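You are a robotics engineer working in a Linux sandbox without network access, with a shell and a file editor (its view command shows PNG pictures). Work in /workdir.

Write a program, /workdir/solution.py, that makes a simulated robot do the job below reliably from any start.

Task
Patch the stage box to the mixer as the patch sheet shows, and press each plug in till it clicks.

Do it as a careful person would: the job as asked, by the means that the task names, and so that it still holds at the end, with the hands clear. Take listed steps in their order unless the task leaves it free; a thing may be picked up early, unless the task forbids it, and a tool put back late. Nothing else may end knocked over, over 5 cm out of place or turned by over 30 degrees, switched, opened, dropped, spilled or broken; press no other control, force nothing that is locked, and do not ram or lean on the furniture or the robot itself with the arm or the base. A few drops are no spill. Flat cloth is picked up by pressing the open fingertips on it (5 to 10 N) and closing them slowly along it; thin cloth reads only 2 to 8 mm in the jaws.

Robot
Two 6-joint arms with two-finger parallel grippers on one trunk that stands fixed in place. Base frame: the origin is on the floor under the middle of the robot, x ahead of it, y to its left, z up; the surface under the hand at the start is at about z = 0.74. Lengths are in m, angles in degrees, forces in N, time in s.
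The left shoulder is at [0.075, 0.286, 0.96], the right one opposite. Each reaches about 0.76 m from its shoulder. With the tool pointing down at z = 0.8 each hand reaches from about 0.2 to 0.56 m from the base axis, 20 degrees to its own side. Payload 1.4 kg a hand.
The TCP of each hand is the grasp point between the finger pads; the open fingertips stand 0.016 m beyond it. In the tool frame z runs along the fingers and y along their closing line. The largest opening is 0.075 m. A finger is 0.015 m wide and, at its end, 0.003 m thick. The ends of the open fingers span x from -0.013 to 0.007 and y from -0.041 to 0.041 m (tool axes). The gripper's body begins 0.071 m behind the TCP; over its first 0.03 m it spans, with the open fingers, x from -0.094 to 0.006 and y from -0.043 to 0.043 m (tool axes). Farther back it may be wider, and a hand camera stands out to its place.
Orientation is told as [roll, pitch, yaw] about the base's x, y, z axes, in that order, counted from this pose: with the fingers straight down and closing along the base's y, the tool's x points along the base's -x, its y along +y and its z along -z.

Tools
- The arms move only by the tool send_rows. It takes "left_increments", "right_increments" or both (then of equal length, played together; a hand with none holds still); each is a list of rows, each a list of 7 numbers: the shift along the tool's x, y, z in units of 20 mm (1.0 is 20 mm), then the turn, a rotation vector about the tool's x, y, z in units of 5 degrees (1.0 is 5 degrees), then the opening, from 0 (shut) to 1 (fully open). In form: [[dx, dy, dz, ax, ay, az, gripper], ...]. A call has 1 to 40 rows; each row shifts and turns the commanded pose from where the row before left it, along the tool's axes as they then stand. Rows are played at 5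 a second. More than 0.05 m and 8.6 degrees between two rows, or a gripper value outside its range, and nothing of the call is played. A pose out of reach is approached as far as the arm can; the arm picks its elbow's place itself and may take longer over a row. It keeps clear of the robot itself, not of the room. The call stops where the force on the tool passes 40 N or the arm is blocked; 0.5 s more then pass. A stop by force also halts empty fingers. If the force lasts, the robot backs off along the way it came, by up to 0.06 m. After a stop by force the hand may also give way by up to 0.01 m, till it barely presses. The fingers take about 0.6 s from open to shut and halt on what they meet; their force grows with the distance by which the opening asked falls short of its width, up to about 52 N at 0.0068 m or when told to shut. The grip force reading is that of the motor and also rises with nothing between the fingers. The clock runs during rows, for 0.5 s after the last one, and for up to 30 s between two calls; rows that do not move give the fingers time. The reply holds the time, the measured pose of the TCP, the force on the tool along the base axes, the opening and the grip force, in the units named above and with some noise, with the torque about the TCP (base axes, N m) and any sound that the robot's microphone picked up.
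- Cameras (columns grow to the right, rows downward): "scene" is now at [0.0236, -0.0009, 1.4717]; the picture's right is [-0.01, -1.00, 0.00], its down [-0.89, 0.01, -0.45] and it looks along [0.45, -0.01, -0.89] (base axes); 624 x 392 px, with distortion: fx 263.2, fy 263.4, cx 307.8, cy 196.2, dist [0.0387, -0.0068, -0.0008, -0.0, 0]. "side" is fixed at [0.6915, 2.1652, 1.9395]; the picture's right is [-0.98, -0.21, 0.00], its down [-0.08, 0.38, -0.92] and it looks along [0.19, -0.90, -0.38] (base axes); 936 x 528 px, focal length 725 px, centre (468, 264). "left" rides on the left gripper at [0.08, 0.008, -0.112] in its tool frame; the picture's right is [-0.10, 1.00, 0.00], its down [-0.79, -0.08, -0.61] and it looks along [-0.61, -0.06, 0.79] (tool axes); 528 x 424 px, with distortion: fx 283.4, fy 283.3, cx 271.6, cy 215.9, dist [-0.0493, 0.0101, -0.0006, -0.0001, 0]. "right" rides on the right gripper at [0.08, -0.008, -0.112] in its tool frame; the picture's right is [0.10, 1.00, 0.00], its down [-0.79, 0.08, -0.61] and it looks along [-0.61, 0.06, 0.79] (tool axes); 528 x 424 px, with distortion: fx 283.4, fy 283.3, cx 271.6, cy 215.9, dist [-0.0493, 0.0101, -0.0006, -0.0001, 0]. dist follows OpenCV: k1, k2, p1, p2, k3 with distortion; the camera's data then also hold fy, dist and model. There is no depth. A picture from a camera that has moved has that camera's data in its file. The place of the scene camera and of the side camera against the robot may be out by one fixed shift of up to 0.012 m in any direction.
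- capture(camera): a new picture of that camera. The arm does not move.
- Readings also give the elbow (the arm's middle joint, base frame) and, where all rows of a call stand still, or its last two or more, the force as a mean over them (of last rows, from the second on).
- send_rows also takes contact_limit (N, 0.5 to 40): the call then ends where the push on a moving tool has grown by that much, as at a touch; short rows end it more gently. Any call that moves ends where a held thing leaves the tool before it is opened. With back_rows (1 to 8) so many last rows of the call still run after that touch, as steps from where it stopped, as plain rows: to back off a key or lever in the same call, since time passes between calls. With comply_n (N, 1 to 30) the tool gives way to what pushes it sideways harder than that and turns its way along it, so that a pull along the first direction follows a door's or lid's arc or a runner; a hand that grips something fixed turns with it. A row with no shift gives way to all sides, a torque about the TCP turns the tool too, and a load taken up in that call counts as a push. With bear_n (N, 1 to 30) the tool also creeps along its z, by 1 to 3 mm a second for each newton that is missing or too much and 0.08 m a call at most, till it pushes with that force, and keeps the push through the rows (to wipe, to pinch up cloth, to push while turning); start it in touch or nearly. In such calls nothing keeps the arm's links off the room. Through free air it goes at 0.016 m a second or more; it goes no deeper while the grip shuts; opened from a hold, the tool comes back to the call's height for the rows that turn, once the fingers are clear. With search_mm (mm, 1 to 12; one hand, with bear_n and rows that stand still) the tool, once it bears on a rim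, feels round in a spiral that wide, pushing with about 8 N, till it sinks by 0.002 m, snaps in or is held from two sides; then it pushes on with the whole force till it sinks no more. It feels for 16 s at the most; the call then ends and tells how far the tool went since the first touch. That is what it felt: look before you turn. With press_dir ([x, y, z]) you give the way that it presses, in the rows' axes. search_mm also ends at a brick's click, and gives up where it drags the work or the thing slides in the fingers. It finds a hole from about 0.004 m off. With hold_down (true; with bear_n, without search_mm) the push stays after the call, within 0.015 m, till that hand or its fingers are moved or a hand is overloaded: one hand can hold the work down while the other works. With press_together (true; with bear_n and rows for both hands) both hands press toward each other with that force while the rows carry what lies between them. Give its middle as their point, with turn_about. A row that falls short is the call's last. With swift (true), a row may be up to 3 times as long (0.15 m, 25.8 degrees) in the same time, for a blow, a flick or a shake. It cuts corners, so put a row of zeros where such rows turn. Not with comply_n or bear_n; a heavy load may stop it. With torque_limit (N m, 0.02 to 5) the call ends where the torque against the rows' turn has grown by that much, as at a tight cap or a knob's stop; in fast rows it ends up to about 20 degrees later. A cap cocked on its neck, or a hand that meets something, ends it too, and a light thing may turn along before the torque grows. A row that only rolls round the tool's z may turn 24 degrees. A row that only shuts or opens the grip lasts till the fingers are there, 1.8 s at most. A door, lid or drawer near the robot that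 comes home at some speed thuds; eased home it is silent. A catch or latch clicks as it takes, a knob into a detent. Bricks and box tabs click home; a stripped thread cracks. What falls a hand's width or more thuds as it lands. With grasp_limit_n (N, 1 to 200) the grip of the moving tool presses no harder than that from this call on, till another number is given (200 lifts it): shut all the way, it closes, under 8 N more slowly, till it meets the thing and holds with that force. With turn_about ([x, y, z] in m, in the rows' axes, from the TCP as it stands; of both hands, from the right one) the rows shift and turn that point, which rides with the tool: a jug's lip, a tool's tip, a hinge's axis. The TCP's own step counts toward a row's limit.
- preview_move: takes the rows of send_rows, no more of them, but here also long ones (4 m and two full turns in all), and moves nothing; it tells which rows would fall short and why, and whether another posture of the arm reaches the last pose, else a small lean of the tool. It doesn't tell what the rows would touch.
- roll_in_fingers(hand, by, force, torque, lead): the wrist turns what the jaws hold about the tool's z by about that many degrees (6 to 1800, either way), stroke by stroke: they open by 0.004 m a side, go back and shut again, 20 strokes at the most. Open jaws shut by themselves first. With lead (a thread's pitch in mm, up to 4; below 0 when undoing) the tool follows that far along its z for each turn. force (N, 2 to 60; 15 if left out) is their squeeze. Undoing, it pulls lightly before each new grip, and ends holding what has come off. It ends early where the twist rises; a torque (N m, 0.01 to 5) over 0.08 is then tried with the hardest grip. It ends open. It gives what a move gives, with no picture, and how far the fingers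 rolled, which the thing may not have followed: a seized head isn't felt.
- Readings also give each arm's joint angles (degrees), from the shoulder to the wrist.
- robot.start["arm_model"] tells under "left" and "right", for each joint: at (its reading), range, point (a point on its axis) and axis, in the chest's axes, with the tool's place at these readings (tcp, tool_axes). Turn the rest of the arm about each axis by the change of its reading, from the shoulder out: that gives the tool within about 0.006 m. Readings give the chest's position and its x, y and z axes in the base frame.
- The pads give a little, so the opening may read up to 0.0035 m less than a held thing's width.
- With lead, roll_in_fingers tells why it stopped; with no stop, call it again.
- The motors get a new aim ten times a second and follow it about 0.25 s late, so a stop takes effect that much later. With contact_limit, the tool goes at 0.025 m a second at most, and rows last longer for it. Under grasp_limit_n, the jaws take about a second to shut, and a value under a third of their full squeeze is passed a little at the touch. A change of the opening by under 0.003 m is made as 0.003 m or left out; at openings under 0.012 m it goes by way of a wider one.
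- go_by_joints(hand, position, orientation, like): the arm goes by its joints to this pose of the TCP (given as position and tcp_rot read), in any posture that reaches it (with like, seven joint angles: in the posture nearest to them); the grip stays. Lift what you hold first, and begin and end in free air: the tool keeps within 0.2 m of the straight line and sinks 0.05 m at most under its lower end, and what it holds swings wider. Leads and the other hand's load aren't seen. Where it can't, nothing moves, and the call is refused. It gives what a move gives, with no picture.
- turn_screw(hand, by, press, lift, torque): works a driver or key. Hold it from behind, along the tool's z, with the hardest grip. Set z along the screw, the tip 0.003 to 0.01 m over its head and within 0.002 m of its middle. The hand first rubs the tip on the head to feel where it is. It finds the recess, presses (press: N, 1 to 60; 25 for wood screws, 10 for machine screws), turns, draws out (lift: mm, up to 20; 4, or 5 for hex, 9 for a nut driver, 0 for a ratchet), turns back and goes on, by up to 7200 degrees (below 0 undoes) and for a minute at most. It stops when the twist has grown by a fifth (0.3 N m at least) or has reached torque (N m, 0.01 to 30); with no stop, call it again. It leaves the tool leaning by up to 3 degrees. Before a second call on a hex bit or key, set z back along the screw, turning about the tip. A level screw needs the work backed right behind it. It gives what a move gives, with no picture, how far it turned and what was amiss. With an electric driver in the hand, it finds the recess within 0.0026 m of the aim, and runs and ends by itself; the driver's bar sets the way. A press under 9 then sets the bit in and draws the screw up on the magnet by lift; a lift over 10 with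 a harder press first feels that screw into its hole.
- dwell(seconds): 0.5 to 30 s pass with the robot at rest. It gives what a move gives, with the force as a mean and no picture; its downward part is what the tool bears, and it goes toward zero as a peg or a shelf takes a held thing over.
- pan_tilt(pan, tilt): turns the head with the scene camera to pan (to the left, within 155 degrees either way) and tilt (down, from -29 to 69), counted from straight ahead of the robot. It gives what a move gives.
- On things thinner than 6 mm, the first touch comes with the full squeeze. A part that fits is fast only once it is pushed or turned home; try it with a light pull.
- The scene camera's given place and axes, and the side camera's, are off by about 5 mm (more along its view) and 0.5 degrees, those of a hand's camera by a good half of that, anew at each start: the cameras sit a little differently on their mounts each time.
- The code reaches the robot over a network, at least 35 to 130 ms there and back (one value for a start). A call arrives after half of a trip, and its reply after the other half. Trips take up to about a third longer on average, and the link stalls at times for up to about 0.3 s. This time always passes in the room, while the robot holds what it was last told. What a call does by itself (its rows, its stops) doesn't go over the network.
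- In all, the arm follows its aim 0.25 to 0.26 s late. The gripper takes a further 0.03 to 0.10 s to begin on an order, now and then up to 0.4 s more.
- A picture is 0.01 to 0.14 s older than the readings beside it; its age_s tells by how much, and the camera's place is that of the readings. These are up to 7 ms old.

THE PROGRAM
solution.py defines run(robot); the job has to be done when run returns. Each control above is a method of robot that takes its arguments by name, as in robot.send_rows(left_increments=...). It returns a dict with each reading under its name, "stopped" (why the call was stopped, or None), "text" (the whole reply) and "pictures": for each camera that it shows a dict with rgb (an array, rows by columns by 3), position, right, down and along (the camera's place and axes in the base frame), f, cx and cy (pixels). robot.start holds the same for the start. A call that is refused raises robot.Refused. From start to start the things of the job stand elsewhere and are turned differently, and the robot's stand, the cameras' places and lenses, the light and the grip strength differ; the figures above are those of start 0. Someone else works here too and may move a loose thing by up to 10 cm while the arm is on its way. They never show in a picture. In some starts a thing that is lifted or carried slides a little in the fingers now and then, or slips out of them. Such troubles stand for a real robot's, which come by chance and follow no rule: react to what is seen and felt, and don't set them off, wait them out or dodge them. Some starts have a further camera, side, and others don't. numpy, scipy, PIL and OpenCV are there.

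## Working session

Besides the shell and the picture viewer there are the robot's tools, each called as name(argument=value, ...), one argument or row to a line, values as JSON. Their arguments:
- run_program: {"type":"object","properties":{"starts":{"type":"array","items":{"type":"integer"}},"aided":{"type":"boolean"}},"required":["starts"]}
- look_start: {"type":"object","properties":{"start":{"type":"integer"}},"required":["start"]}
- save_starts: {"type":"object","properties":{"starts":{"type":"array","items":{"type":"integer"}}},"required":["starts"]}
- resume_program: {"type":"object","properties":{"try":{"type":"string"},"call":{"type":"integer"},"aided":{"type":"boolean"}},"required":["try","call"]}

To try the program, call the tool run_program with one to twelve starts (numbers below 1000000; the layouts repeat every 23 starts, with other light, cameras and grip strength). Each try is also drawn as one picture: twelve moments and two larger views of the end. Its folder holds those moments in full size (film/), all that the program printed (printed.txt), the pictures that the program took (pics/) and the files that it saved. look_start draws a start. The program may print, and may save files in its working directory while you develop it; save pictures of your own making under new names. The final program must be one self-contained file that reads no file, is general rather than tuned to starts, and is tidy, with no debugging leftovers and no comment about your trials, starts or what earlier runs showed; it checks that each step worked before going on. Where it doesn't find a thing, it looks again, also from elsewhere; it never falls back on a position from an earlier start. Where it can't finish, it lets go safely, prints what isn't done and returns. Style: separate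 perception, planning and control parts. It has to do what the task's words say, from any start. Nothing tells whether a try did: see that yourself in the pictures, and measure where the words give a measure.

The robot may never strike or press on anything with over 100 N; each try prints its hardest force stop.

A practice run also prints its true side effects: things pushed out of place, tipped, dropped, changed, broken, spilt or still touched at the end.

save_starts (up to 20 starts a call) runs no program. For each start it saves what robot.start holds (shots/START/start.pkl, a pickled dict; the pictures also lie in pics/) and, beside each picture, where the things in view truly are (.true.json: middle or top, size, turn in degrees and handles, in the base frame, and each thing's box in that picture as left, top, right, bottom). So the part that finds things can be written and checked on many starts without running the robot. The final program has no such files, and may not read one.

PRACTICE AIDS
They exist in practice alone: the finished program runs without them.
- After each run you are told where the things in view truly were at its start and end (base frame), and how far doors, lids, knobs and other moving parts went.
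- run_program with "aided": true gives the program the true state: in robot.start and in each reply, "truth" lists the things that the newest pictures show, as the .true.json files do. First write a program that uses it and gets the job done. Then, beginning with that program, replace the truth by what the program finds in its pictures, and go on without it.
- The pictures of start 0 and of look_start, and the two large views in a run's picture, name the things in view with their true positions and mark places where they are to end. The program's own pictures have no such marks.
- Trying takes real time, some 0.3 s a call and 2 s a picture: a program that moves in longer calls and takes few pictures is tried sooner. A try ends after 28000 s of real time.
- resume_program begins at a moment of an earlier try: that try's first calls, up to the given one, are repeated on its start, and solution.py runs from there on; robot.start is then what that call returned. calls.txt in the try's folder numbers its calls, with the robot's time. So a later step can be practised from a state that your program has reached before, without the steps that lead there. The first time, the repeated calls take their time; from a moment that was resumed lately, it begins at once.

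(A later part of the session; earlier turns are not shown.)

```bash
cd /workdir && cat src/00_head.py src/12_gripper.py src/70_control.py
```

```text
"""Patches the stage box to the mixer as the patch sheet shows.

The arms calibrate themselves on the two panels and the sheet is read. Each plug is then picked off the table,
passed from hand to hand until one hand holds its rear end the right way round, lined up over its socket by that
hand's camera and pressed home. Lengths are in metres and angles in radians, unless a name says otherwise.
"""
from collections import namedtuple
from contextlib import suppress
from copy import copy
from functools import lru_cache

import cv2
import numpy as np
from scipy.spatial import ConvexHull
from scipy.spatial.transform import Rotation

HANDS = ("left", "right")
OTHER = {"left": "right", "right": "left"}
SIDE = {"left": 1, "right": -1}
MM = 0.001
DEG = np.pi / 180
X, Y, Z = np.eye(3)


class Trouble(Exception):
    """A step did not work out."""


class PanelMoved(Trouble):
    """A panel was not seen in its place."""


class HeldUp(Trouble):
    """Something held an arm back on its way."""

    def __init__(self, hand):
        super().__init__(f"the {hand} arm was held up on its way")
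        self.hand = hand


class Solid:
    """A convex solid: its bounding planes, and points on its edges."""

    def __init__(self, corners, spacing=0.02):
        corners = np.asarray(corners, float)
        hull = ConvexHull(corners)
        self.planes = np.unique(hull.equations.round(5), axis=0)
        touching = np.abs(corners @ self.planes[:, :3].T + self.planes[:, 3]) < 1e-4
        lines = [(a, b) for i, a in enumerate(corners) for j, b in enumerate(corners[:i])
                 if (touching[i] & touching[j]).sum() >= 2]
        self.points = np.vstack([corners] + [np.linspace(a, b, 2 + int(np.linalg.norm(b - a) / spacing))[1:-1]
                                             for a, b in lines])

    def gap(self, points):
        """A lower bound on the distance of points from the solid, negative inside."""
        return (points @ self.planes[:, :3].T + self.planes[:, 3]).max(-1)


def box_corners(x, y, z):
    return np.array([(a, b, c) for a in x for b in y for c in z], float)


FULL_OPENING = 75 * MM
FINGERTIP = 16 * MM
CAMERA_MOUNT = {"left": step_pose([0.08018, 0.00765, -0.11135, -0.49633, -0.54757, 1.60148]),
                "right": step_pose([0.08079, -0.00806, -0.11138, -0.53319, -0.48375, 1.41534])}
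FINGER_SECTIONS = [((-4, 7), (0, 2.5), (16,)), ((-29, 7), (0.5, 7.5), (-12,)), ((-61, 7), (2, 22), (-47,)),
                   ((-86, 7), (3, 24), (-66,))]


@lru_cache(maxsize=None)
def gripper_solids(hand, millimetres):
    """Fingers, body and camera of a gripper in its tool frame, for an opening in whole millimetres."""
    sections = [box_corners(*section) + millimetres / 2 * Y for section in FINGER_SECTIONS]
    parts = [np.vstack(part) * (1, side, 1) for side in (-1, 1) for part in (sections[:2], sections[1:])]
    parts += [box_corners((-94, 7), (-50, 50), (-86, -64)), box_corners((-80, -8), (-36, 36), (-160, -86))]
    solids = [Solid(part * MM, 0.012 if k in (0, 2) else 0.02) for k, part in enumerate(parts)]
    camera = apply(CAMERA_MOUNT[hand], box_corners((-14, 14), (-14, 14), (-26, 2)) * MM)
    stalk = box_corners((-10, 80), (-5, 5), (-128, -116)) * MM + 8 * MM * SIDE[hand] * Y
    return solids + [Solid(stalk), Solid(camera)]


def gripper_gap(hand, opening, points):
    """How far points, given in the tool frame, are from the gripper."""
    return np.min([solid.gap(points) for solid in gripper_solids(hand, round(opening / MM))], 0)


@lru_cache(maxsize=None)
def gripper_planes(hand, millimetres):
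    """The planes of a gripper's solids in one array; those with fewer planes repeat some."""
    solids = gripper_solids(hand, millimetres)
    return np.array([np.resize(solid.planes, (max(len(solid.planes) for solid in solids), 4)) for solid in solids])


def gripper_hides(hand, opening, eye, points, margin):
    """Whether the gripper, grown by a margin, lies between the eye and each point; all in the tool frame."""
    planes = gripper_planes(hand, round(opening / MM))
    start = planes[..., :3] @ eye + planes[..., 3] - margin
    apart = start.max(1) > 14 * MM
    rate = planes[apart, :, :3] @ (points - eye).T
    crossing = -start[apart, :, None] / np.where(np.abs(rate) < 1e-9, 1e-9, rate)
    enter = np.maximum(np.where(rate < 0, crossing, 0).max(1), 0)
    return (enter < np.minimum(np.where(rate >= 0, crossing, 1).min(1), 1)).any(0)


# ======================================================================================================================
# Control
# ======================================================================================================================

ROW_UNITS = np.r_[[20 * MM] * 3, [5 * DEG] * 3]
JOINT_FRICTION = np.array([0.16, 0.3, 0.14, 0.18, 0.22, 0.16]) * DEG
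PLUG_WIDTHS = (15 * MM, 22 * MM)


class Arms:
    """Moves the arms and takes their pictures. Joints and poses are the true ones, as far as the calibration knows.

    The robot takes steps from its last commanded pose, so that pose (the aim) is kept track of. Each joint's aim leads
    its goal by what friction will hold it back. A lag is the shift and the turn by which a tool was last held off its way.
    """

    def __init__(self, robot, calibration):
        self.robot, self.calibration, self.reading = robot, calibration, robot.start
        self.aims = {hand: self._read_pose(hand) for hand in HANDS}
        self.leads = {hand: np.zeros(6) for hand in HANDS}
        self.grips = {hand: FULL_OPENING for hand in HANDS}
        self.lags = {hand: np.zeros((2, 3)) for hand in HANDS}
        self.clicked = self.popped = False

    def _read_pose(self, hand):
        return frame(tool_rotation(*self.reading[f"{hand}_tcp_rot"]), self.reading[f"{hand}_position"])

    def _read_joints(self, hand):
        return solve_joints(hand, self._read_pose(hand))[0]

    def joints(self, hand):
        return self.calibration.true_joints(hand, self._read_joints(hand))

    def tool(self, hand):
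        return forward(hand, self.joints(hand))

    def opening(self, hand):
        return max(self.reading[f"{hand}_gripper_width"], 0.0)

    def force(self, hand):
        return np.array(self.reading[f"{hand}_contact_force"])

    def holds_plug(self, hand):
        return self.grips[hand] == 0 and PLUG_WIDTHS[0] < self.opening(hand) < PLUG_WIDTHS[1]

    def heard(self, *sounds):
        lines = [line for line in self.reading["text"].splitlines() if line.startswith("heard")]
        return any(sound in line for line in lines for sound in sounds)

    def picture(self, hand):
        picture = Picture(self.robot.capture(camera=hand)["pictures"][hand])
        picture.hand, picture.read = hand, solve_joints(hand, picture.pose @ inverse(CAMERA_MOUNT[hand]))[0]
        return self.place(picture)

    def place(self, picture):
        """Sets the camera and the grippers of the newest picture where the calibration puts them."""
        hand, other = picture.hand, OTHER[picture.hand]
        picture.tool = forward(hand, self.calibration.true_joints(hand, picture.read))
        picture.pose = picture.tool @ self.calibration.mount(hand)
        picture.grippers = [(hand, picture.tool, self.opening(hand)), (other, self.tool(other), self.opening(other))]
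        return picture

    def _send(self, hand, aims, **options):
        """Leads the aim through some poses and rests on the last. Returns whether the call ran to its end."""
        poses = [self.aims[hand]]
        for aim in aims:
            distance, angle = separation(poses[-1], aim)
            poses += list(straight_path(poses[-1], aim, 1 + int(max(distance / 0.048, angle / (8.3 * DEG)))))
        steps = step_between(np.array(poses), np.array(poses[1:] + poses[-1:]))
        rows = [[*map(float, step / ROW_UNITS), self.grips[hand] / FULL_OPENING] for step in steps]
        try:
            self.reading = self.robot.send_rows(**{f"{hand}_increments": rows}, **options)
        except self.robot.Refused as refusal:
            raise Trouble(f"the {hand} arm refused a move: {refusal}") from refusal
        self.aims[hand], self.popped = poses[-1], self.popped or self.heard("pop")
        self.clicked = self.heard("snap", "click") or self.clicked and not self.heard("pop")
        if self.reading["stopped"]:
            self._take_up_aim(hand)
        return not self.reading["stopped"]

    def _take_up_aim(self, hand):
        self.aims[hand] = forward(hand, self._read_joints(hand) + self.leads[hand])

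    def grip(self, hand, opening):
        """Sets the fingers; 0 shuts them with their full force."""
        if opening != self.grips[hand]:
            self.grips[hand] = opening
            self._send(hand, [self.aims[hand]] * 2)

    def relax(self, hand):
        """Makes the pose at which the arm stands its aim, so that it no longer pulls or pushes."""
        with suppress(self.robot.Refused):
            self.reading = self.robot.go_by_joints(hand=hand, position=self.reading[f"{hand}_position"],
                                                   orientation=self.reading[f"{hand}_tcp_rot"],
                                                   like=self.reading[f"{hand}_joint angles"])
        self._take_up_aim(hand)

    def follow(self, hand, path, pace=1.0, stride=30, leeway=15 * MM, **options):
        """Goes along closely spaced joint angles, checking after each stride of rows while a plug is held or they run low.
        Returns whether the arm got to their end; where it is held back by more than the leeway, it gives way."""
        read = np.vstack([self._read_joints(hand), self.calibration.read_joints(hand, path)])
        distance, angle = separation(*(forward(hand, part) for part in (read[:-1], read[1:])))
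        progress = np.r_[0, np.cumsum(np.maximum(distance / 0.032, angle / (6 * DEG)))] / pace
        marks = np.linspace(0, progress[-1], int(progress[-1]) + 2)
        read = np.stack([np.interp(marks, progress, column) for column in read.T], 1)
        made_up = np.zeros((2, 3))
        while len(read) > 1:
            wary = any(map(self.holds_plug, HANDS)) | (forward(hand, read[1:])[:, 2, 3] < self.calibration.table() + 0.2)
            rows = min(np.searchsorted(np.cumsum(wary), stride) + 1, 30)
            part, read, aims = read[:rows + 1], read[rows:], [self.aims[hand]]
            for before, joints in zip(part, part[1:]):
                self.leads[hand] = np.clip(self.leads[hand] + 3 * (joints - before), -JOINT_FRICTION, JOINT_FRICTION)
                aims.append(forward(hand, joints + self.leads[hand]))
            if not self._send(hand, aims[1:], **options):
                return False
            goal = forward(hand, part[-1])
            miss = step_between(goal, self._read_pose(hand))
            self.lags[hand] = made_up + miss.reshape(2, 3) @ goal[:3, :3].T
            if np.linalg.norm(self.lags[hand][0]) > leeway:
                self._send(hand, aims[-2:-5:-1])
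                self.relax(hand)
                return False
            self.aims[hand] = aims[-1] @ step_pose(0.35 * miss)
            made_up += 0.35 * (self.lags[hand] - made_up)
        return True

    def travel(self, hand, corners, stride):
        """Goes through joint angles; with a plug in the hand slowly, as its cord may catch. Returns whether it got there."""
        corners = [self.joints(hand), *corners]
        path = np.vstack([joint_line(a, b, DEG) for a, b in zip(corners, corners[1:])])
        return self.follow(hand, path, 0.7 if self.holds_plug(hand) else 1, stride, 18 * MM)

    def move(self, hand, goal, pace=0.5, **options):
        """Takes the tool straight to a pose, or as far as it reaches. Returns whether it got there."""
        path, margins = solve_joints(hand, straight_path(self.tool(hand), goal, 20))
        reached = np.cumprod(margins > min(0, margins[0] - 0.2 * DEG)).astype(bool)
        return reached.any() and self.follow(hand, path[reached], pace, **options) and reached.all()

    def settle(self, hand, goal, tolerance, point=np.zeros(3), way=Z, tries=5):
        """Goes to a pose and corrects till a point of the tool is that near its place across the given way."""
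        for _ in range(tries):
            if not self.move(hand, goal):
                raise Trouble(f"the {hand} hand did not get to its place")
            miss = apply(inverse(goal) @ self.tool(hand), point) - point
            if np.linalg.norm(np.cross(miss, way)) < tolerance and abs(miss @ way) < 2 * tolerance:
                break

    def push(self, hand, aim):
        """Leads the aim to joint angles, as read, that the arm is not expected to get to."""
        self.leads[hand] = np.zeros(6)
        aims = forward(hand, joint_line(solve_joints(hand, self.aims[hand])[0], aim, 1.5 * DEG))
        self._send(hand, aims[::-1 - len(aims) // 30][::-1])
```

```bash
cd /workdir && cat src/65_grasps.py
```

```text
# ======================================================================================================================
# Planning: grasps, hand-overs and insertions
# ======================================================================================================================
# A grasp is the tool's pose in the plug's frame. A plug goes in from a grasp of its rear with the camera facing the
# stripe. Two hands fit on one plug only if one has its rear and the other its front, so they take turns at the ends.

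FRONT, REAR = 7 * MM, 35 * MM
PICK_SHAPES = [(FRONT, (90, 102, 114, 125, 135), (38, 29, 24)), (REAR, (60, 72, 85, 100), (38, 29, 24))]
CRAMPED_PICK_SHAPES = [(-1 * MM, (75, 90, 105), (29, 24)), (21 * MM, (75, 95), (29, 24)), (42 * MM, (25, 45, 70, 90), (29, 24)),
                       (TAIL + 8 * MM, (30, 50, 70, 90, 110), (26, 15, 11)), (TAIL + 20 * MM, (45, 70, 90, 110), (30, 20))]
MOVING_ASIDE = 6
TAKING_OPENING, LEAVING_OPENING, BACK_OFF = 44 * MM, 32 * MM, 50 * MM


def grasp_pose(along, lean, bearing, depth=10 * MM):
    """The fingers cross the plug's axis `along` it and reach `depth` past it. They lean from the way the nose points
    by `lean` (below 0: with the camera toward the cord) and come from `bearing` round the axis, counted from the stripe."""
    rotation = turn((bearing + np.pi * (lean < 0)) * Z) @ turn((np.pi - lean) * Y)
    crossing = np.array([1.5 * MM, 0, FINGERTIP - (depth - 5.5 * MM * abs(np.cos(lean))) / abs(np.sin(lean))])
    return frame(rotation, along * Z - rotation @ crossing)


def holds_rear(grasp):
    return apply(grasp, 8 * MM * Z)[2] > (FRONT + REAR) / 2


def holds_cord(grasp):
    return apply(grasp, 8 * MM * Z)[2] > TAIL


def stands_in(pose, socket):
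    """Whether a plug at a pose stands in a socket, home or not."""
    return separation(pose, socket)[0] < 0.02 and pose[2, 2] > np.cos(15 * DEG)


REAR_BEARINGS = np.array([0, 15, -15, 30, -30, 45, -45, 75, -75, 110, -110, 145, -145, 180]) * DEG
REAR_GRASPS = np.array([grasp_pose(REAR, lean * DEG, bearing) for lean in (32, 45) for bearing in REAR_BEARINGS]
                       + [grasp_pose(REAR + 3 * MM, 19 * DEG, bearing) for bearing in REAR_BEARINGS[:7]])
FRONT_GRASPS = np.array([grasp_pose(FRONT, lean * DEG, bearing * DEG) for lean in (-100, -120, -140)
                         for bearing in range(0, 360, 30)])


def meeting_poses(count=14000):
    """Poses of a plug in the air between the hands."""
    random = np.random.default_rng(0)
    return frame(Rotation.random(count, random).as_matrix(), random.uniform((0.3, -0.26, 0.92), (0.48, 0.26, 1.05), (count, 3)))


def posture_cost(hand, tools):
    """How awkward tool poses are: near a joint limit, near the trunk or low; infinite out of reach."""
    margin = solve_joints(hand, tools)[1]
    camera, wrist = apply(tools, CAMERA_MOUNT[hand][:3, 3]), apply(tools, -TCP_FROM_WRIST)
    lowest = np.minimum(camera[..., 2], wrist[..., 2] - 0.04)
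    cost = (0.5 * ramp(margin, 35 * DEG, 8 * DEG) + ramp(np.minimum(camera[..., 0], wrist[..., 0]), 0.2, 0.15)
            + 0.5 * ramp(lowest, 0.93, 0.85))
    return np.where(margin > 8 * DEG, cost, np.inf)


def gap_to_neighbours(spines, neighbours):
    """The least distance of each set of points from any of the neighbouring points."""
    return np.linalg.norm(spines[:, :, None] - neighbours, axis=-1).min((1, 2), initial=1.0)


def drape_cost(hangs, grasp):
    """How far a cord that hangs these ways, in the plug's frame, comes to lie over the gripper, where it may hook on.
    From a grasp of the rear it is to fall straight out of the slot between the fingers."""
    fingers = grasp[:3, 2]
    if not holds_rear(grasp):
        return 0.5 * ramp(hangs @ fingers, 0, -0.7)
    return 1.2 * ramp(hangs @ unit(unit(Z - fingers[2] * fingers) + 0.85 * fingers), 0.9, 0.3)


def grasps_gap(giver, held, grasps):
    """The least distance between the two grippers while each of the grasps takes over from the one held."""
    taker, gaps = OTHER[giver], []
    for back, away, openings in ((0.025, 0, (HELD_OPENING, TAKING_OPENING)), (0, 0, (HELD_OPENING, TAKING_OPENING)),
                                 (0, 0, (HELD_OPENING, HELD_OPENING)), (0, 0, (LEAVING_OPENING, HELD_OPENING)),
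                                 (0, 0.025, (LEAVING_OPENING, HELD_OPENING))):
        relative = shift(z=away) @ inverse(held) @ grasps @ shift(z=-back)
        for hand, pose, opening, others in ((giver, relative, *openings), (taker, inverse(relative), *openings[::-1])):
            gaps.append(gripper_gap(hand, opening, apply(pose, gripper_points(OTHER[hand], round(others / MM)))).min(1))
    return np.min(gaps, 0)


def pairing_costs(giver, held, grasps):
    """How ill each of the grasps suits the one held: the grippers must not touch, and the taker has to see the plug."""
    gaps, costs = grasps_gap(giver, held, grasps), np.full(len(grasps), np.inf)
    eyes = apply(grasps @ shift(z=-0.03), CAMERA_MOUNT[OTHER[giver]][:3, 3])
    for k in np.flatnonzero(gaps > 3 * MM):
        near_side = PLUG_SPINE + PLUG_RADIUS * unit(eyes[k] * (1, 1, 0))
        hidden = gripper_hides(giver, HELD_OPENING, apply(inverse(held), eyes[k]), apply(inverse(held), near_side), MM)
        costs[k] = ramp(gaps[k], 10 * MM, 3 * MM) + 2 * ramp(hidden.mean(), 0.45, 0.7)
    return costs


class GraspPlanner:
    """Finds the cheapest way, through hand-overs, from a grasp of a plug to its socket."""

    MEETINGS = meeting_poses()
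    known_costs, known_pairings = {}, {}

    def __init__(self, room, socket, leash, setbacks, failed_meetings):
        """After setbacks the choices get a random part, so that what has failed is not simply tried again."""
        self.room, self.socket, self.leash, self.failed_meetings = room, socket, leash, failed_meetings
        self.random, self.doubt = np.random.default_rng(setbacks), min(0.5 * setbacks, 2.5)
        self.place_costs, self.hangs = self.place_cost(self.MEETINGS), self.hang(self.MEETINGS)
        self.values = {}

    def whim(self):
        return self.random.uniform(0, self.doubt)

    def hang(self, poses):
        """The way that the cord takes once it has left the plug, in the plug's frame."""
        to_leash = (self.leash.point - apply(poses, TAIL * Z)) / CORD_LENGTH
        ways = unit(2 * to_leash * np.linalg.norm(to_leash, axis=-1, keepdims=True) - Z)
        return (ways[:, None] @ poses[:, :3, :3])[:, 0]

    def leash_cost(self, poses):
        to_leash = self.leash.point - apply(poses, TAIL * Z)
        lead = np.linalg.norm(to_leash, axis=-1) + 0.03 * (1 - (unit(to_leash) * poses[..., :3, 2]).sum(-1))
        return ramp(self.leash.length - lead, 0.08, 0.01) + ramp(self.leash.length - lead, 0, -0.015) + 0.3 * (1 - poses[..., 0, 2])

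    def place_cost(self, poses):
        """How ill a plug's poses suit a hand-over; a cord that doubles back along the plug gets between the fingers."""
        costs = self.leash_cost(poses) + 0.15 * separation(poses, self.socket)[1] + ramp(self.hang(poses)[:, 2], -0.35, -0.75)
        for failed in self.failed_meetings:
            distance, angle = separation(failed, poses)
            costs += np.exp(-(distance / 0.15) ** 2 - (angle / (40 * DEG)) ** 2)
        return costs

    def insertion_cost(self, hand, grasp):
        """Infinite where the plug cannot be put in, and seen going in, from this grasp."""
        camera = apply(grasp, CAMERA_MOUNT[hand][:3, 3])
        bearing = np.arctan2(-camera[1], -camera[0])
        if abs(bearing) > 58 * DEG or not 0.035 < camera[2] < 0.145 or not holds_rear(grasp):
            return np.inf
        joints, margins = solve_joints(hand, np.array([shift(z=-3 * MM), shift(z=0.045)]) @ self.socket @ grasp)
        if margins.min() < 4 * DEG:
            return np.inf
        gap = self.room.gap(Posture(hand, joints, LEAVING_OPENING)).min()
        if gap < 2 * MM:
            return np.inf
        to_body = self.room.pushing_aim(hand, self.socket @ grasp, inverse(grasp)[:3, 3], -28 * Z)[1]
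        to_leash = unit((apply(inverse(self.socket), self.leash.point)) * (1, 1, 0))
        to_cords = self.room.gap_to_cords(apply(self.socket, np.outer((1, 0.8, 0.6), camera)))
        return (ramp(margins.min(), 25 * DEG, 4 * DEG) + ramp(gap, 12 * MM, 2 * MM) + 0.6 * ramp(abs(bearing), 0, 50 * DEG)
                + 2 * ramp(to_body, 0.015, 0) + 1.5 * ramp(to_cords[0], 0.07, 0.025) + ramp(to_cords.min(), 0.04, 0.01)
                + 1.5 * ramp(camera[2], 0.125, 0.06) * np.clip((0.12 - to_cords.min()) / 0.05, 0, 1)
                + ramp(unit(camera * (1, 1, 0)) @ to_leash, 0, 0.9))

    def meeting_costs(self, hand, grasp, remember):
        key = hand, grasp.tobytes()
        costs = self.known_costs.get(key)
        if costs is None:
            costs = posture_cost(hand, self.MEETINGS @ grasp).astype(np.float32)
        if remember:
            self.known_costs[key] = costs
        return costs + drape_cost(self.hangs, grasp)

    def hand_overs(self, giver, held, depth, remember=False):
        """The grasps that can take over from the one held, each with the cost from here to the socket, best first."""
        taker, grasps = OTHER[giver], FRONT_GRASPS if holds_rear(held) else REAR_GRASPS
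        onward = np.array([self.value(taker, grasp, depth - 1, True) for grasp in grasps])
        if not np.isfinite(onward).any():
            return []
        key = giver, held.tobytes()
        pairings = self.known_pairings[key] if key in self.known_pairings else pairing_costs(giver, held, grasps)
        if remember:
            self.known_pairings[key] = pairings
        giving = self.meeting_costs(giver, held, remember) + self.place_costs
        options = [(1 + rest + (giving + self.meeting_costs(taker, grasp, True)).min(), grasp)
                   for grasp, rest in zip(grasps, pairings + onward) if rest < np.inf]
        return sorted((option for option in options if option[0] < np.inf), key=lambda option: option[0])

    def value(self, hand, grasp, depth=3, remember=False):
        """The cost from a grasp to the socket, with at most so many hand-overs."""
        key = hand, grasp.tobytes(), depth
        if key not in self.values:
            cost = self.insertion_cost(hand, grasp) if depth < 2 else self.value(hand, grasp, depth - 2, remember)
            if depth > 0 and cost > 2.5 + 1.5 * (depth > 1) and holds_rear(grasp) == (depth % 2 == 0):
                cost = min([cost] + [option[0] for option in self.hand_overs(hand, grasp, depth, remember)[:1]])
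            self.values[key] = cost
        return self.values[key]

    def cost_to_go(self, hand, grasp):
        return self.value(hand, grasp, 2 if holds_rear(grasp) else 3)

    def meeting(self, giver, held, grasp, near=None):
        """The best pose of the plug for a hand-over (rather near the given one), and its cost."""
        taker = OTHER[giver]

        def costs_of(poses):
            costs = posture_cost(giver, poses @ held) + posture_cost(taker, poses @ grasp) + self.place_cost(poses)
            costs += 0.3 * (posture_cost(giver, poses @ held @ shift(z=-BACK_OFF)) + posture_cost(taker, poses @ grasp @ shift(z=-BACK_OFF)))
            costs += drape_cost(self.hang(poses), held) + drape_cost(self.hang(poses), grasp)
            if near is not None:
                distance, angle = separation(near, poses)
                costs += 3 * distance + 0.3 * angle
            return costs

        def checked(poses, count):
            costs = costs_of(poses)
            order = [k for k in np.argsort(costs)[:count] if costs[k] < np.inf]
            poses, costs = poses[order], costs[order]
            for back in (0, BACK_OFF) if order else ():
                giving, taking = (Posture(hand, solve_joints(hand, poses @ tool @ shift(z=-back))[0], TAKING_OPENING)
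                                  for hand, tool in ((giver, held), (taker, grasp)))
                links = np.linalg.norm(giving.balls[:, :, None] - taking.balls[:, None], axis=-1).min((1, 2)) - 0.085
                gap = np.min([links, self.room.gap(giving), self.room.gap(taking), giving.gap_to_points(taking.balls, taking.radii),
                              taking.gap_to_points(giving.balls, giving.radii)], 0)
                costs = costs + np.where(gap > 0.012, 0.5 * ramp(gap, 0.04, 0.012), np.inf)
                costs += 3 * (self.room.depth_in_cords(giving) + self.room.depth_in_cords(taking))
            order = np.argsort(costs)
            return poses[order], costs[order]

        poses, costs = checked(self.MEETINGS if near is None else np.concatenate([near[None], self.MEETINGS]), 60)
        for size in (1.0, 0.6, 0.3):
            if len(poses):
                seeds = np.repeat(poses[:6], 150, 0)
                steps = self.random.normal(0, size, (len(seeds), 6)) * ([0.025] * 3 + [0.2] * 3)
                steps[::150] = 0
                poses, costs = checked(seeds @ step_pose(steps), 50)
        return (poses[0], costs[0]) if len(poses) else (None, np.inf)

    def next_hand_over(self, giver, held, near=None):
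        """The other hand's grasp and the plug's pose for the next hand-over."""
        best, least = None, np.inf
        options = self.hand_overs(giver, held, 2 if holds_rear(held) else 3)
        giving = self.meeting_costs(giver, held, False) + self.place_costs
        for number, (cost, grasp) in enumerate(options[:12]):
            if number >= 4 and best is not None:
                break
            pose, meeting_cost = self.meeting(giver, held, grasp, near)
            cost += self.whim() + meeting_cost - (giving + self.meeting_costs(OTHER[giver], grasp, True)).min()
            if cost < least:
                best, least = (grasp, pose), cost
        if best is None:
            raise Trouble("no way to pass the plug to the other hand")
        return best

    def upright_place(self, hand, held, now):
        """Joint angles at which the plug is turned as for its socket while its cord can still swing clear under it."""
        poses = frame(self.socket[:3, :3], self.MEETINGS[:1500, :3, 3] - 0.04 * Z)
        joints, margins = solve_joints(hand, poses @ held)
        costs = (self.leash_cost(poses) + 2 * separation(now, poses)[0] + 0.5 * ramp(margins, 20 * DEG, 5 * DEG)
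                 + 3 * np.linalg.norm((poses[:, :3, 3] + 0.05 * X - self.leash.point)[:, :2], axis=1))
        order = np.argsort(np.where(margins > 4 * DEG, costs, np.inf))[:300]
        posture = Posture(hand, joints[order], HELD_OPENING, held)
        gap = np.minimum(self.room.gap(posture), posture.gap_to_arm(Posture(OTHER[hand], PARKING[OTHER[hand]], FULL_OPENING)))
        return joints[order[np.argmin(costs[order] + 5 * ramp(gap, 0.035, 0.015) + 20 * self.room.depth_in_cords(posture))]]

    def landing_place(self, side, neighbours):
        """A pose for the lead's other end, to one side of the panels: in the open, and where its cord will not drag it."""
        spots = apply(self.room.calibration.panel("stage box"), box_corners(
            np.arange(-0.2, 0, 0.02), side * np.arange(0.2, 0.4, 0.015), [PLUG_RADIUS - PANEL_HEIGHT]))
        ways = (self.socket[:3, 3] - spots)[:, :2]
        poses = lying_poses(spots, np.arctan2(ways[:, 1], ways[:, 0]))
        spines = apply(poses, PLUG_SPINE)
        costs = (ramp(np.linalg.norm(ways, axis=1), 0.26, 0.36) + ramp(self.room.gap_to_panels(spines).min(1), 0.1, 0.05)
                 + ramp(spots[:, 0], 0.45, 0.55) + 3 * ramp(gap_to_neighbours(spines, neighbours), 0.08, 0.04))
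        return poses[costs.argmin()]

    def hoist(self, hand, held, now, landing):
        """Joint angles at which the whole lead hangs over a landing place, and those at which its lower end lies there."""
        nose, tail = apply(landing, PLUG_SPINE[[0, -1]])
        places = np.array([nose + (CORD_LENGTH + 0.1) * Z, tail + 0.05 * landing[:3, 2] + (CORD_LENGTH - 0.1) * Z])
        poses = np.array([frame(self.MEETINGS[:3000, :3, :3], place) @ shift(z=-TAIL) for place in places])
        hangs, joints = -poses[0, :, 2, :3], solve_joints(hand, poses @ held)[0]
        costs = (posture_cost(hand, poses @ held).sum(0) + ramp(hangs @ held[:3, 2], 0.1, -0.4) + ramp(hangs[:, 2], 0.5, -0.2)
                 + 0.4 * separation(now, poses[0])[1])
        for k in np.argsort(costs)[:100]:
            if costs[k] < np.inf and self.room.gap(Posture(hand, joints[:, k], HELD_OPENING, held)).min() > 0.025:
                return joints[:, k]
        return []

    def picks(self, pose, neighbours, failed):
        """Ways to pick up a plug at a pose, as (cost, hand, grasp, opening), best first. `neighbours` are points in
        other plugs that lie about, and `failed` are grasps that did not work. Where the plug lies cramped it may be
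        taken anywhere, even by its cord, to be moved aside first."""
        if stands_in(pose, self.socket):
            return sorted(((self.insertion_cost(hand, grasp) + self.whim(), hand, grasp, LEAVING_OPENING) for hand in HANDS
                           for grasp in REAR_GRASPS if self.insertion_cost(hand, grasp) < np.inf), key=lambda option: option[0])
        ranked = []
        for shapes in (PICK_SHAPES, CRAMPED_PICK_SHAPES):
            if ranked and ranked[0][0] < 5.5:
                break
            options = sorted((option for shape in shapes for option in self.picks_of_shape(pose, neighbours, *shape)),
                             key=lambda option: option[0])
            for cost, hand, grasp, opening in options:
                if cost < (ranked[0][0] - 1 if ranked else np.inf):
                    cost += sum(2.5 * np.exp(-(np.linalg.norm(grasp[:3, 3] - other[:3, 3]) / 0.01) ** 2) for other in failed)
                    cost += MOVING_ASIDE + 1 if holds_cord(grasp) else min(self.cost_to_go(hand, grasp), MOVING_ASIDE)
                    ranked = sorted(ranked + [(cost, hand, grasp, opening)], key=lambda option: option[0])
        return ranked

    def picks_of_shape(self, pose, neighbours, along, leans, openings):
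        up, lying, crossing = np.arctan2(-pose[2, 1], -pose[2, 0]), abs(pose[2, 2]) < 0.3, apply(pose, along * Z)
        room_below = crossing[2] - self.room.ground(crossing) - 1.0 * MM
        leans, tilts = (a.ravel() * DEG for a in np.meshgrid(np.outer(leans, (1, -1)), (0, 13, -13, 25, -25) if lying
                                                              else (0, 30, -30, 60, -60, 90, -90)))
        grasps = np.array([grasp_pose(along, lean, up + tilt, np.clip(room_below - 0.012 * abs(np.sin(tilt)), 5 * MM, 0.01))
                           for lean, tilt in zip(leans, tilts)])
        tools = np.stack([pose @ grasps, pose @ grasps @ shift(z=-0.022), pose @ grasps @ shift(z=-BACK_OFF),
                          shift(z=0.06) @ pose @ grasps])
        for hand in HANDS:
            joints, margins = solve_joints(hand, tools)
            usable = np.flatnonzero(margins.min(0) > 4 * DEG)
            if len(usable):
                crowding = np.array([self.crowding(Posture(hand, joints[:3, usable].reshape(-1, 6), opening * MM), neighbours)
                                     .reshape(3, -1).max(0) + 0.4 * rank ** 2 for rank, opening in enumerate(openings)])
                costs = (crowding.min(0) + ramp(margins[:, usable].min(0), 15 * DEG, 4 * DEG)
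                         + np.abs(tilts[usable]) * (3 if lying else 0.5) + 1.5 * ramp(np.abs(leans[usable]), 110 * DEG, 160 * DEG))
                for k, cost, rank in zip(usable, costs, crowding.argmin(0)):
                    yield cost + self.whim(), hand, grasps[k], openings[rank] * MM

    def crowding(self, posture, neighbours):
        """The cost of how near an arm, down at the table, comes to other things."""
        gap = np.minimum(self.room.gap(posture), self.room.height(posture, tips=False))
        to_plugs = posture.gap_to_points(neighbours, PLUG_RADIUS) if len(neighbours) else 1
        cost = ramp(gap, 0.01, 1 * MM) + ramp(gap, 0, -2 * MM) + np.minimum(1.5 * ramp(to_plugs, 5 * MM, 1 * MM), 14)
        return np.where(gap > -7 * MM, cost, np.inf)

    def way_aside(self, pose, neighbours):
        """A level shift that takes a plug to a nearby open place on the table."""
        ways = (np.arange(0.04, 0.3, 0.02)[:, None, None] * ring(np.arange(24) * 15 * DEG)).reshape(-1, 3)
        spines = apply(pose, PLUG_SPINE) * (1, 1, 0) + (self.room.calibration.table() + PLUG_RADIUS) * Z + ways[:, None]
        costs = (4 * np.linalg.norm(ways, axis=1) + 3 * ramp(self.room.gap_to_panels(spines).min(1), 0.07, 0.03)
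                 + ramp(self.leash.length - np.linalg.norm(spines[:, -1] - self.leash.point, axis=1), 0.07, 0.02)
                 + 5 * ramp(np.abs(apply(inverse(self.room.calibration.panel("mixer")), spines)[..., 0] + 0.04).max(1), 0.09, 0.13)
                 + 2 * ramp(gap_to_neighbours(spines, neighbours), 0.06, 0.03))
        return ways[costs.argmin()]

    def resting_place(self, hand, held, now, neighbours):
        """A pose beside the mixer at which the plug can be let go, lying or with its nose on the table."""
        count, table = 3000, self.room.calibration.table()
        slopes = self.random.uniform(0, 75 * DEG, count)
        spots = self.random.uniform((-0.1, 0.21, 0), (0.05, 0.33, 0), (count, 3))
        spots[::2, 1] *= -1
        spots = apply(self.room.calibration.panel("mixer"), spots)
        spots[:, 2] = table + 3 * MM + PLUG_RADIUS * np.cos(slopes) + 0.045 * np.sin(slopes)
        poses = (lying_poses(spots, self.random.uniform(-np.pi, np.pi, count), slopes)
                 @ frame(turn_about(Z, self.random.normal(-np.arctan2(held[1, 2], held[0, 2]), 25 * DEG, count))))
        joints, margins = solve_joints(hand, np.stack([poses @ held, poses @ held @ shift(z=-BACK_OFF)]))
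        distance, angle = separation(now, poses)
        costs = self.leash_cost(poses) + ramp(margins.min(0), 20 * DEG, 5 * DEG) + slopes + 3 * distance + 0.2 * angle
        costs += ramp(gap_to_neighbours(spots[:, None], neighbours), 0.07, 0.04)
        for k in [k for k in np.argsort(costs) if margins[:, k].min() > 4 * DEG][:600]:
            if self.crowding(Posture(hand, joints[:, k], LEAVING_OPENING), neighbours).max() < 1:
                return poses[k]
        raise Trouble("no place to put the plug down")
```

```bash
cd /workdir && cat dev/b1.py && cat mkresume.py && cat dev/hooks.py && cat tab.sh seq.sh
```

```text
def body(job,P):
    wrap(Job,'travel',lambda s,r,h,*a,**k:(s.arms.robot.capture(camera='side' if 'side' in s.arms.robot.start['pictures'] or 0 else 'scene') and 'shot') if s.arms.tool(h)[2,3]>1.2 else '')
    wrap(Job,'lift_clear',lambda s,r,*a:s.arms.robot.capture(camera='scene') and 'shot')
    for _ in range(2):
        p=min(job.loose_plugs(),key=job.awkwardness);job.patch(p);job.arms.robot.capture(camera='scene')
"""python3 mkresume.py RUN pic body.py: a dev program that rebuilds the job's state at a picture and runs body(job,P)"""
from show import *
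import base64,re,os
L,pic,d=load(sys.argv[1]);n=int(sys.argv[2]);log=open(d+'/log.txt').read();log=log[:log.index('pic%d '%(n+1))] if 'pic%d '%(n+1) in log else log
cal=dict(L['cal']);first={}
for i,nm in enumerate(re.findall(r'add_sight pic\d+ \w+ (mixer|stage box).*NEW PLACE',log)): first[nm]=i
cal['place_of']=first
poses={'%s %s plug'%(f[3],f[4]):f[5] for f in L['fits'] if f[0]=='plug' and f[1]<=n}
seated=re.findall(r'> drive_home (\w+ \w+ plug)',log)
blob=base64.b64encode(pickle.dumps((cal,poses,seated)))
src=open('dev/hooks.py').read()+open(sys.argv[3]).read()+'''
def _run(robot):
    import base64
    cal,poses,seated=pickle.loads(base64.b64decode(%r));job=Job(robot);job.calibration.__dict__.update(cal);job.room.keep_off_sheet();P={}
    for col,a,b in [('red','A','3'),('blue','B','1'),('yellow','C','6'),('green','E','2'),('orange','F','5')]:
        ends=[Plug(col,'female',a),Plug(col,'male',b)];ends[0].partner,ends[1].partner=ends[::-1];job.plugs+=ends
        for e in ends: e.pose=poses.get(str(e));P[col[0]+e.kind[0].upper()]=e
    job.room.seated=[p for s in dict.fromkeys(seated) for p in job.plugs if str(p)==s]
    for h in HANDS: job.arms.grips[h]=0 if job.arms.opening(h)<0.022 else job.arms.opening(h)
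    body(job,P)
'''%blob
open('dev/_resume.py','w').write(src);os.system('python3 build.py dev/_resume.py')
import pickle, time, traceback
np.set_printoptions(precision=1,suppress=True,linewidth=220)
DEV={'n':0,'call':0,'fits':[],'truth':{},'pics':{},'depth':0}
CAP=2100
SC=np.r_[[1000]*3,[1/DEG]*3]
def desc(g):
    z=g[:3,2];b=np.arccos(-z[2])/DEG*(1 if g[2,0]<0 else -1);c=apply(g,CAMERA_MOUNT['left'][:3,3]*[1,0,1])
    return '%s%.0f b%.0f f%.0f'%('R' if holds_rear(g) else 'N',apply(g,8*MM*Z)[2]*1000,b,np.arctan2(z[1],z[0])/DEG)
LOG=[]
def say(*a):
    if not LOG: LOG.append(open('log.txt','w'))
    LOG[0].write(' '*DEV['depth']+' '.join(str(x) for x in a)+'\n');LOG[0].flush()
import builtins
def print(*a):
    say('!!',*a)
    if ' plug: ' not in str(a[0]) or 'Traceback' in str(a[0]): builtins.print(*a)
class TimeUp(BaseException): pass
class Spy:
    def __init__(s,r): s.r=r;s.start=r.start;s.Refused=r.Refused
    def capture(s,camera):
        r=s.r.capture(camera=camera);DEV['n']+=1;DEV['call']+=1
        for t in r.get('truth',[]): DEV['truth'][t['name']]=t
        return r
    def send_rows(s,**k):
        if DEV.get('preview') and len(list(k.values())[0])>4:
            t=s.r.preview_move(**{a:b for a,b in k.items() if 'incr' in a})['text'];DEV['call']+=1
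            if 'short' in t or DEV['preview']==1: say('PREVIEW',t[:600]);DEV['preview']=2
        r=s.r.send_rows(**k);DEV['call']+=1
        if r['clock']>CAP: raise TimeUp()
        h='left' if 'left_increments' in k else 'right'
        extra=[l for l in r['text'].split('\n') if l.strip() and not l.startswith(('left','right','chest','head','clock','stops so'))]
        F=np.array(r[h+'_contact_force'])
        if extra or r['stopped'] or len(k)>1 or np.linalg.norm(F)>18: say('#%d'%DEV['call'],h,{a:b for a,b in k.items() if 'incr' not in a and a!='press_dir'},'t%.0f'%r['clock'],'F',F,'w',r[h+'_gripper_width'],'STOP' if r['stopped'] else '',r['stopped'] or '',extra)
        return r
    def go_by_joints(s,**k):
        DEV['call']+=1
        try: r=s.r.go_by_joints(**k)
        except Exception as e: say('RELAX REFUSED',e);raise
        extra=[l for l in r['text'].split('\n') if l.strip() and not l.startswith(('left','right','chest','head','clock'))]
        d=(np.array(r[k['hand']+'_position'])-k['position'])*1000
        if any('heard' in l for l in extra) or r['stopped'] or abs(d).max()>12: say('RELAX',d,r['stopped'],extra)
        return r
    def __getattr__(s,n): return getattr(s.r,n)
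def wrap(cls,name,after=None,before=None):
    f=getattr(cls,name)
    def g(self,*a,**k):
        if before: say('>',name,before(self,*a,**k));DEV['depth']+=1
        try: r=f(self,*a,**k)
        finally:
            if before: DEV['depth']-=1
        if after:
            t=after(self,r,*a,**k)
            if t: say(name,t)
        return r
    setattr(cls,name,g)
def _pic(self,p,hand):
    p.n=DEV['n'];DEV['pics'][p.n]=dict(pose=p.pose,grippers=p.grippers,hand=hand,call=DEV['call'],read=p.read,focal=p.focal,centre=p.centre,distortion=p.distortion)
wrap(Arms,'picture',_pic)
_fp=fit_plug
def fit_plug(picture,colour,kind,prior,stiff,*a,**k):
    f=_fp(picture,colour,kind,prior,stiff,*a,**k)
    if kind and 'least_score' not in k:
        DEV['fits'].append(('plug',picture.n,picture.pose,colour,kind,f.pose,f.with_stripe,prior,stiff))
        say('pic%d %s fit'%(picture.n,picture.hand),colour,kind,'share %.2f n%.0f sc%.1f fr%.2f st%d'%(f.share,f.count,f.score,f.front,f.with_stripe),step_between(prior,f.pose)*SC,'' if f.good() else 'BAD')
    return f
_fps=find_plugs
def find_plugs(picture,colour,*a):
    r=_fps(picture,colour,*a)
    for f in r:
        DEV['fits'].append(('plug',picture.n,picture.pose,colour,f.kind() or 'female',f.pose,f.with_stripe,None,None));say(' found',colour,f.kind(),'fr%.2f s%.2f n%.0f sc%.1f st%d'%(f.front,f.share,f.count,f.score,f.with_stripe),f.pose[:3,3]*1000,f.pose[:3,2])
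    return r
def _scan(self,r,p,*a):
    o=[]
    for pl in r:
        t=DEV['truth'].get(str(pl));o.append('%s%s%s%s'%(pl.colour[0],pl.kind[0],(pl.middle()*1000).round().astype(int),'' if not t else 'e%.0f'%(1000*np.linalg.norm(pl.middle()-t['centre']))))
    return 'pic%d '%p.n+' '.join(o)
wrap(Job,'scan',_scan)
_fpa=fit_panel
def fit_panel(picture,name,pose,a,b):
    f=_fpa(picture,name,pose,a,b)
    if b<=2*DEG and a>2.5*MM:
        DEV['fits'].append(('panel',picture.n,picture.pose,name,f.pose));say('pic%d'%picture.n,name,'share %.2f n%.0f/%.0f'%(f.share,f.count,f.expected),step_between(pose,f.pose)*SC)
    return f
for _n in ('pick','insert','hand_over','locate','put_down','pull_aside','recover','try_socket','tug','free_cord','drive_home','lift_clear'): wrap(Job,_n,before=lambda s,p,*a,**k:'%s call%d t%.0f cpu%.0f'%(p,DEV['call'],s.arms.reading['clock'],time.process_time()))
wrap(Job,'study_grasp',lambda s,r,p,*a,**k:'%s %s w%.1f'%(s.hand,desc(s.held),s.arms.opening(s.hand)*1000))
wrap(Job,'sight_socket',lambda s,r,p,*a,**k:'tip %s tilt %s F %s'%(r[1]*1000,step_between(r[0],p.pose)[3:]/DEG,s.arms.force(s.hand)))
wrap(GraspPlanner,'picks',lambda s,r,*a:['%.1f %s %s o%.0f'%(c,h,desc(g),o*1000) for c,h,g,o in r[:2]] or 'none')
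wrap(GraspPlanner,'next_hand_over',lambda s,r,g,held,*a:'%s at %s gap %.0f'%(desc(r[0]),(r[1][:3,3]*1000).round(),grasps_gap(g,held,r[0][None])[0]*1000))
wrap(GraspPlanner,'hoist',lambda s,r,h,held,now,l:'%s land %s'%([(forward(h,q)[:3,3]*1000).round() for q in r],apply(l,22*MM*Z)*1000))
wrap(Arms,'grip',lambda s,r,h,o:'w%.1f'%(s.opening(h)*1000) if o==0 and not s.holds_plug(h) else '')
wrap(Arms,'settle',lambda s,r,h,goal,*a,**k:'%s'%(step_between(goal,s.tool(h))*SC))
wrap(Arms,'follow',lambda s,r,h,path,*a,**k:('lag %s F %s'%(s.lags[h][0]*1000,s.force(h)) if np.linalg.norm(s.lags[h][0])>0.008 else '') if r else 'FAILED lag '+str(s.lags[h].ravel()*SC)+' %s miss %s goal %s q %s now %s'%(h,step_between(forward(h,path[-1]),s.tool(h))*SC,forward(h,path[-1])[:3,3]*1000,s.calibration.read_joints(h,path[-1])/DEG,s._read_joints(h)/DEG))
wrap(Job,'press',lambda s,r,p,socket,held,d,f:'%dN %s'%(f,step_between(socket,s.arms.tool(s.hand)@inverse(held))*SC))
def dump(job=None):
    pickle.dump({'fits':DEV['fits'],'pics':DEV['pics'],'panels':job and {n:job.calibration.panel(n) for n in job.calibration.place_of},'cal':job and job.calibration.__dict__|{'mount_fits':{}},'plugs':job and {str(p):p.pose for p in job.plugs}},open('log.pkl','wb'))

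for _n in ('find_panel_again','survey','calibrate','read_sheet','inspect','withdraw','give_way'): wrap(Job,_n,before=lambda s,*a,**k:'%s call%d t%.0f cpu%.0f'%(a,DEV['call'],s.arms.reading['clock'],time.process_time()))
wrap(Calibration,'add_sight',lambda s,r,hand,read,cam,name,fit,moved:'pic%d %s %s s%.2f %s %s'%(DEV['n'],hand,name,fit.share,fit.pose[:3,3]*1000,'NEW PLACE' if moved else ''))
wrap(Job,'look_into_sockets',lambda s,r,*a:{str(p):round(h*1000,1) for p,h in r.items()} or 'nothing')
wrap(Job,'read_sheet',lambda s,r:[(str(p),p.index) for p in s.plugs])
wrap(Job,'__init__',lambda s,r,*a:DEV.update(job=s))
_run=run
def run(robot):
    try: _run(Spy(robot))
    except TimeUp: print('TIME UP')
    except Exception: print(traceback.format_exc())
    job=DEV['job']
    import resource
    print('SEATED',len(job.room.seated),*['%s%s%d'%(p.colour[0],p.kind[0].upper(),p.setbacks) for p in job.plugs if p.setbacks])
    dump(job)
#!/bin/bash
# tab.sh RUN: compact story of each start
for d in runs/$1_start*; do r=$(basename $d); echo "${r#*start}: $(./seq.sh $r 90000 | sed -E 's/@[0-9]+\[[^]]*\]//; s/\{p[0-9]+ L[0-9]+ ([^}]*)\}/{\1}/g; s/ P H I t snap ?$//; s/\{[^}]*held up\}/!h/g; s/\{is nowhere[^}]*\}/!n/g; s/\{[^}]*did not get[^}]*\}/!g/g; s/\{[^}]*not where\}/!w/g; s/\{is not in[^}]*\}/!e/g; s/\{[^}]*missed[^}]*\}/!m/g; s/\{does not go in\}/!i/g;s/\{[^}]*no longer[^}]*\}/!l/g;s/\{no hand[^}]*\}/!c/g; s/\{[^}]*\}/!?/g; s/snap/./g; s/ //g; s/^(..)(.+)$/\1:\2/' | cut -c1-${2:-32} | head -${3:-12} | tr '\n' ' ')"; done
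#!/bin/bash
# seq.sh RUN_START [maxchars]: one-line story
f=$(ls -d runs/$1*)/log.txt
python3 - "$f" "${2:-1500}" "${3:-0}" <<'PY'
import sys,re
out=[];last=None;pic=0
for n,l in enumerate(open(sys.argv[1]),1):
    m=re.search(r'pic(\d+)',l)
    if m: pic=int(m[1])
    if n<int(sys.argv[3]): continue
    m=re.match(r' *> (pick|hand_over|insert|put_down|pull_aside|wipe|tug|free_cord|try_socket) (\w+) (\w)\w+ plug call\d+ t(\d+)',l)
    if m:
        who=m[2][0]+m[3].upper()
        if who!=last: out.append('\n%s@%s[L%d p%d]'%(who,m[4],n,pic+1));last=who
        out.append({'pick':'P','hand_over':'H','insert':'I','put_down':'DOWN','pull_aside':'ASIDE','wipe':'w','tug':'TUG','free_cord':'FREE','try_socket':'t'}[m[1]])
    elif l.lstrip().startswith('!!'): out.append('{p%d L%d %s}'%(pic,n,re.sub(r'\w+ (fe)?male plug|the | on its way| it was','',l.split(':',1)[-1]).strip()[:32]))
    elif 'heard' in l: out.append(re.search(r'heard: (\w+)',l)[1])
    elif 'STOP' in l: out.append('STOP')
    elif 'FAILED' in l: out.append('x')
    elif 'NEW PLACE' in l and pic>12: out.append('MOVED')
    elif '> inspect' in l: out.append('\nINSPECT')
print(' '.join(out)[:int(sys.argv[2])])
PY
```

```bash
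cd /workdir && ls runs | tail -8 && ./seq.sh 029_start58 5000
```

```text
026_start56
026_start57
026_start58
026_start60
027_start54
028_start54
029_start58
030_start55

oF@377[L1 p1] P H {p9 L29 right hand missed} x x x x x x x x x x H x x x x x x x x x x x {p9 L69 right arm was held up} x x x x x x x x x H x x x x x x x x x {p9 L108 right arm was held up} x x x x STOP x DOWN x {p9 L132 left arm was held up} 
rF@758[L134 p10] P H I t snap {p26 L202 !! SEATED 3 oF4}
```

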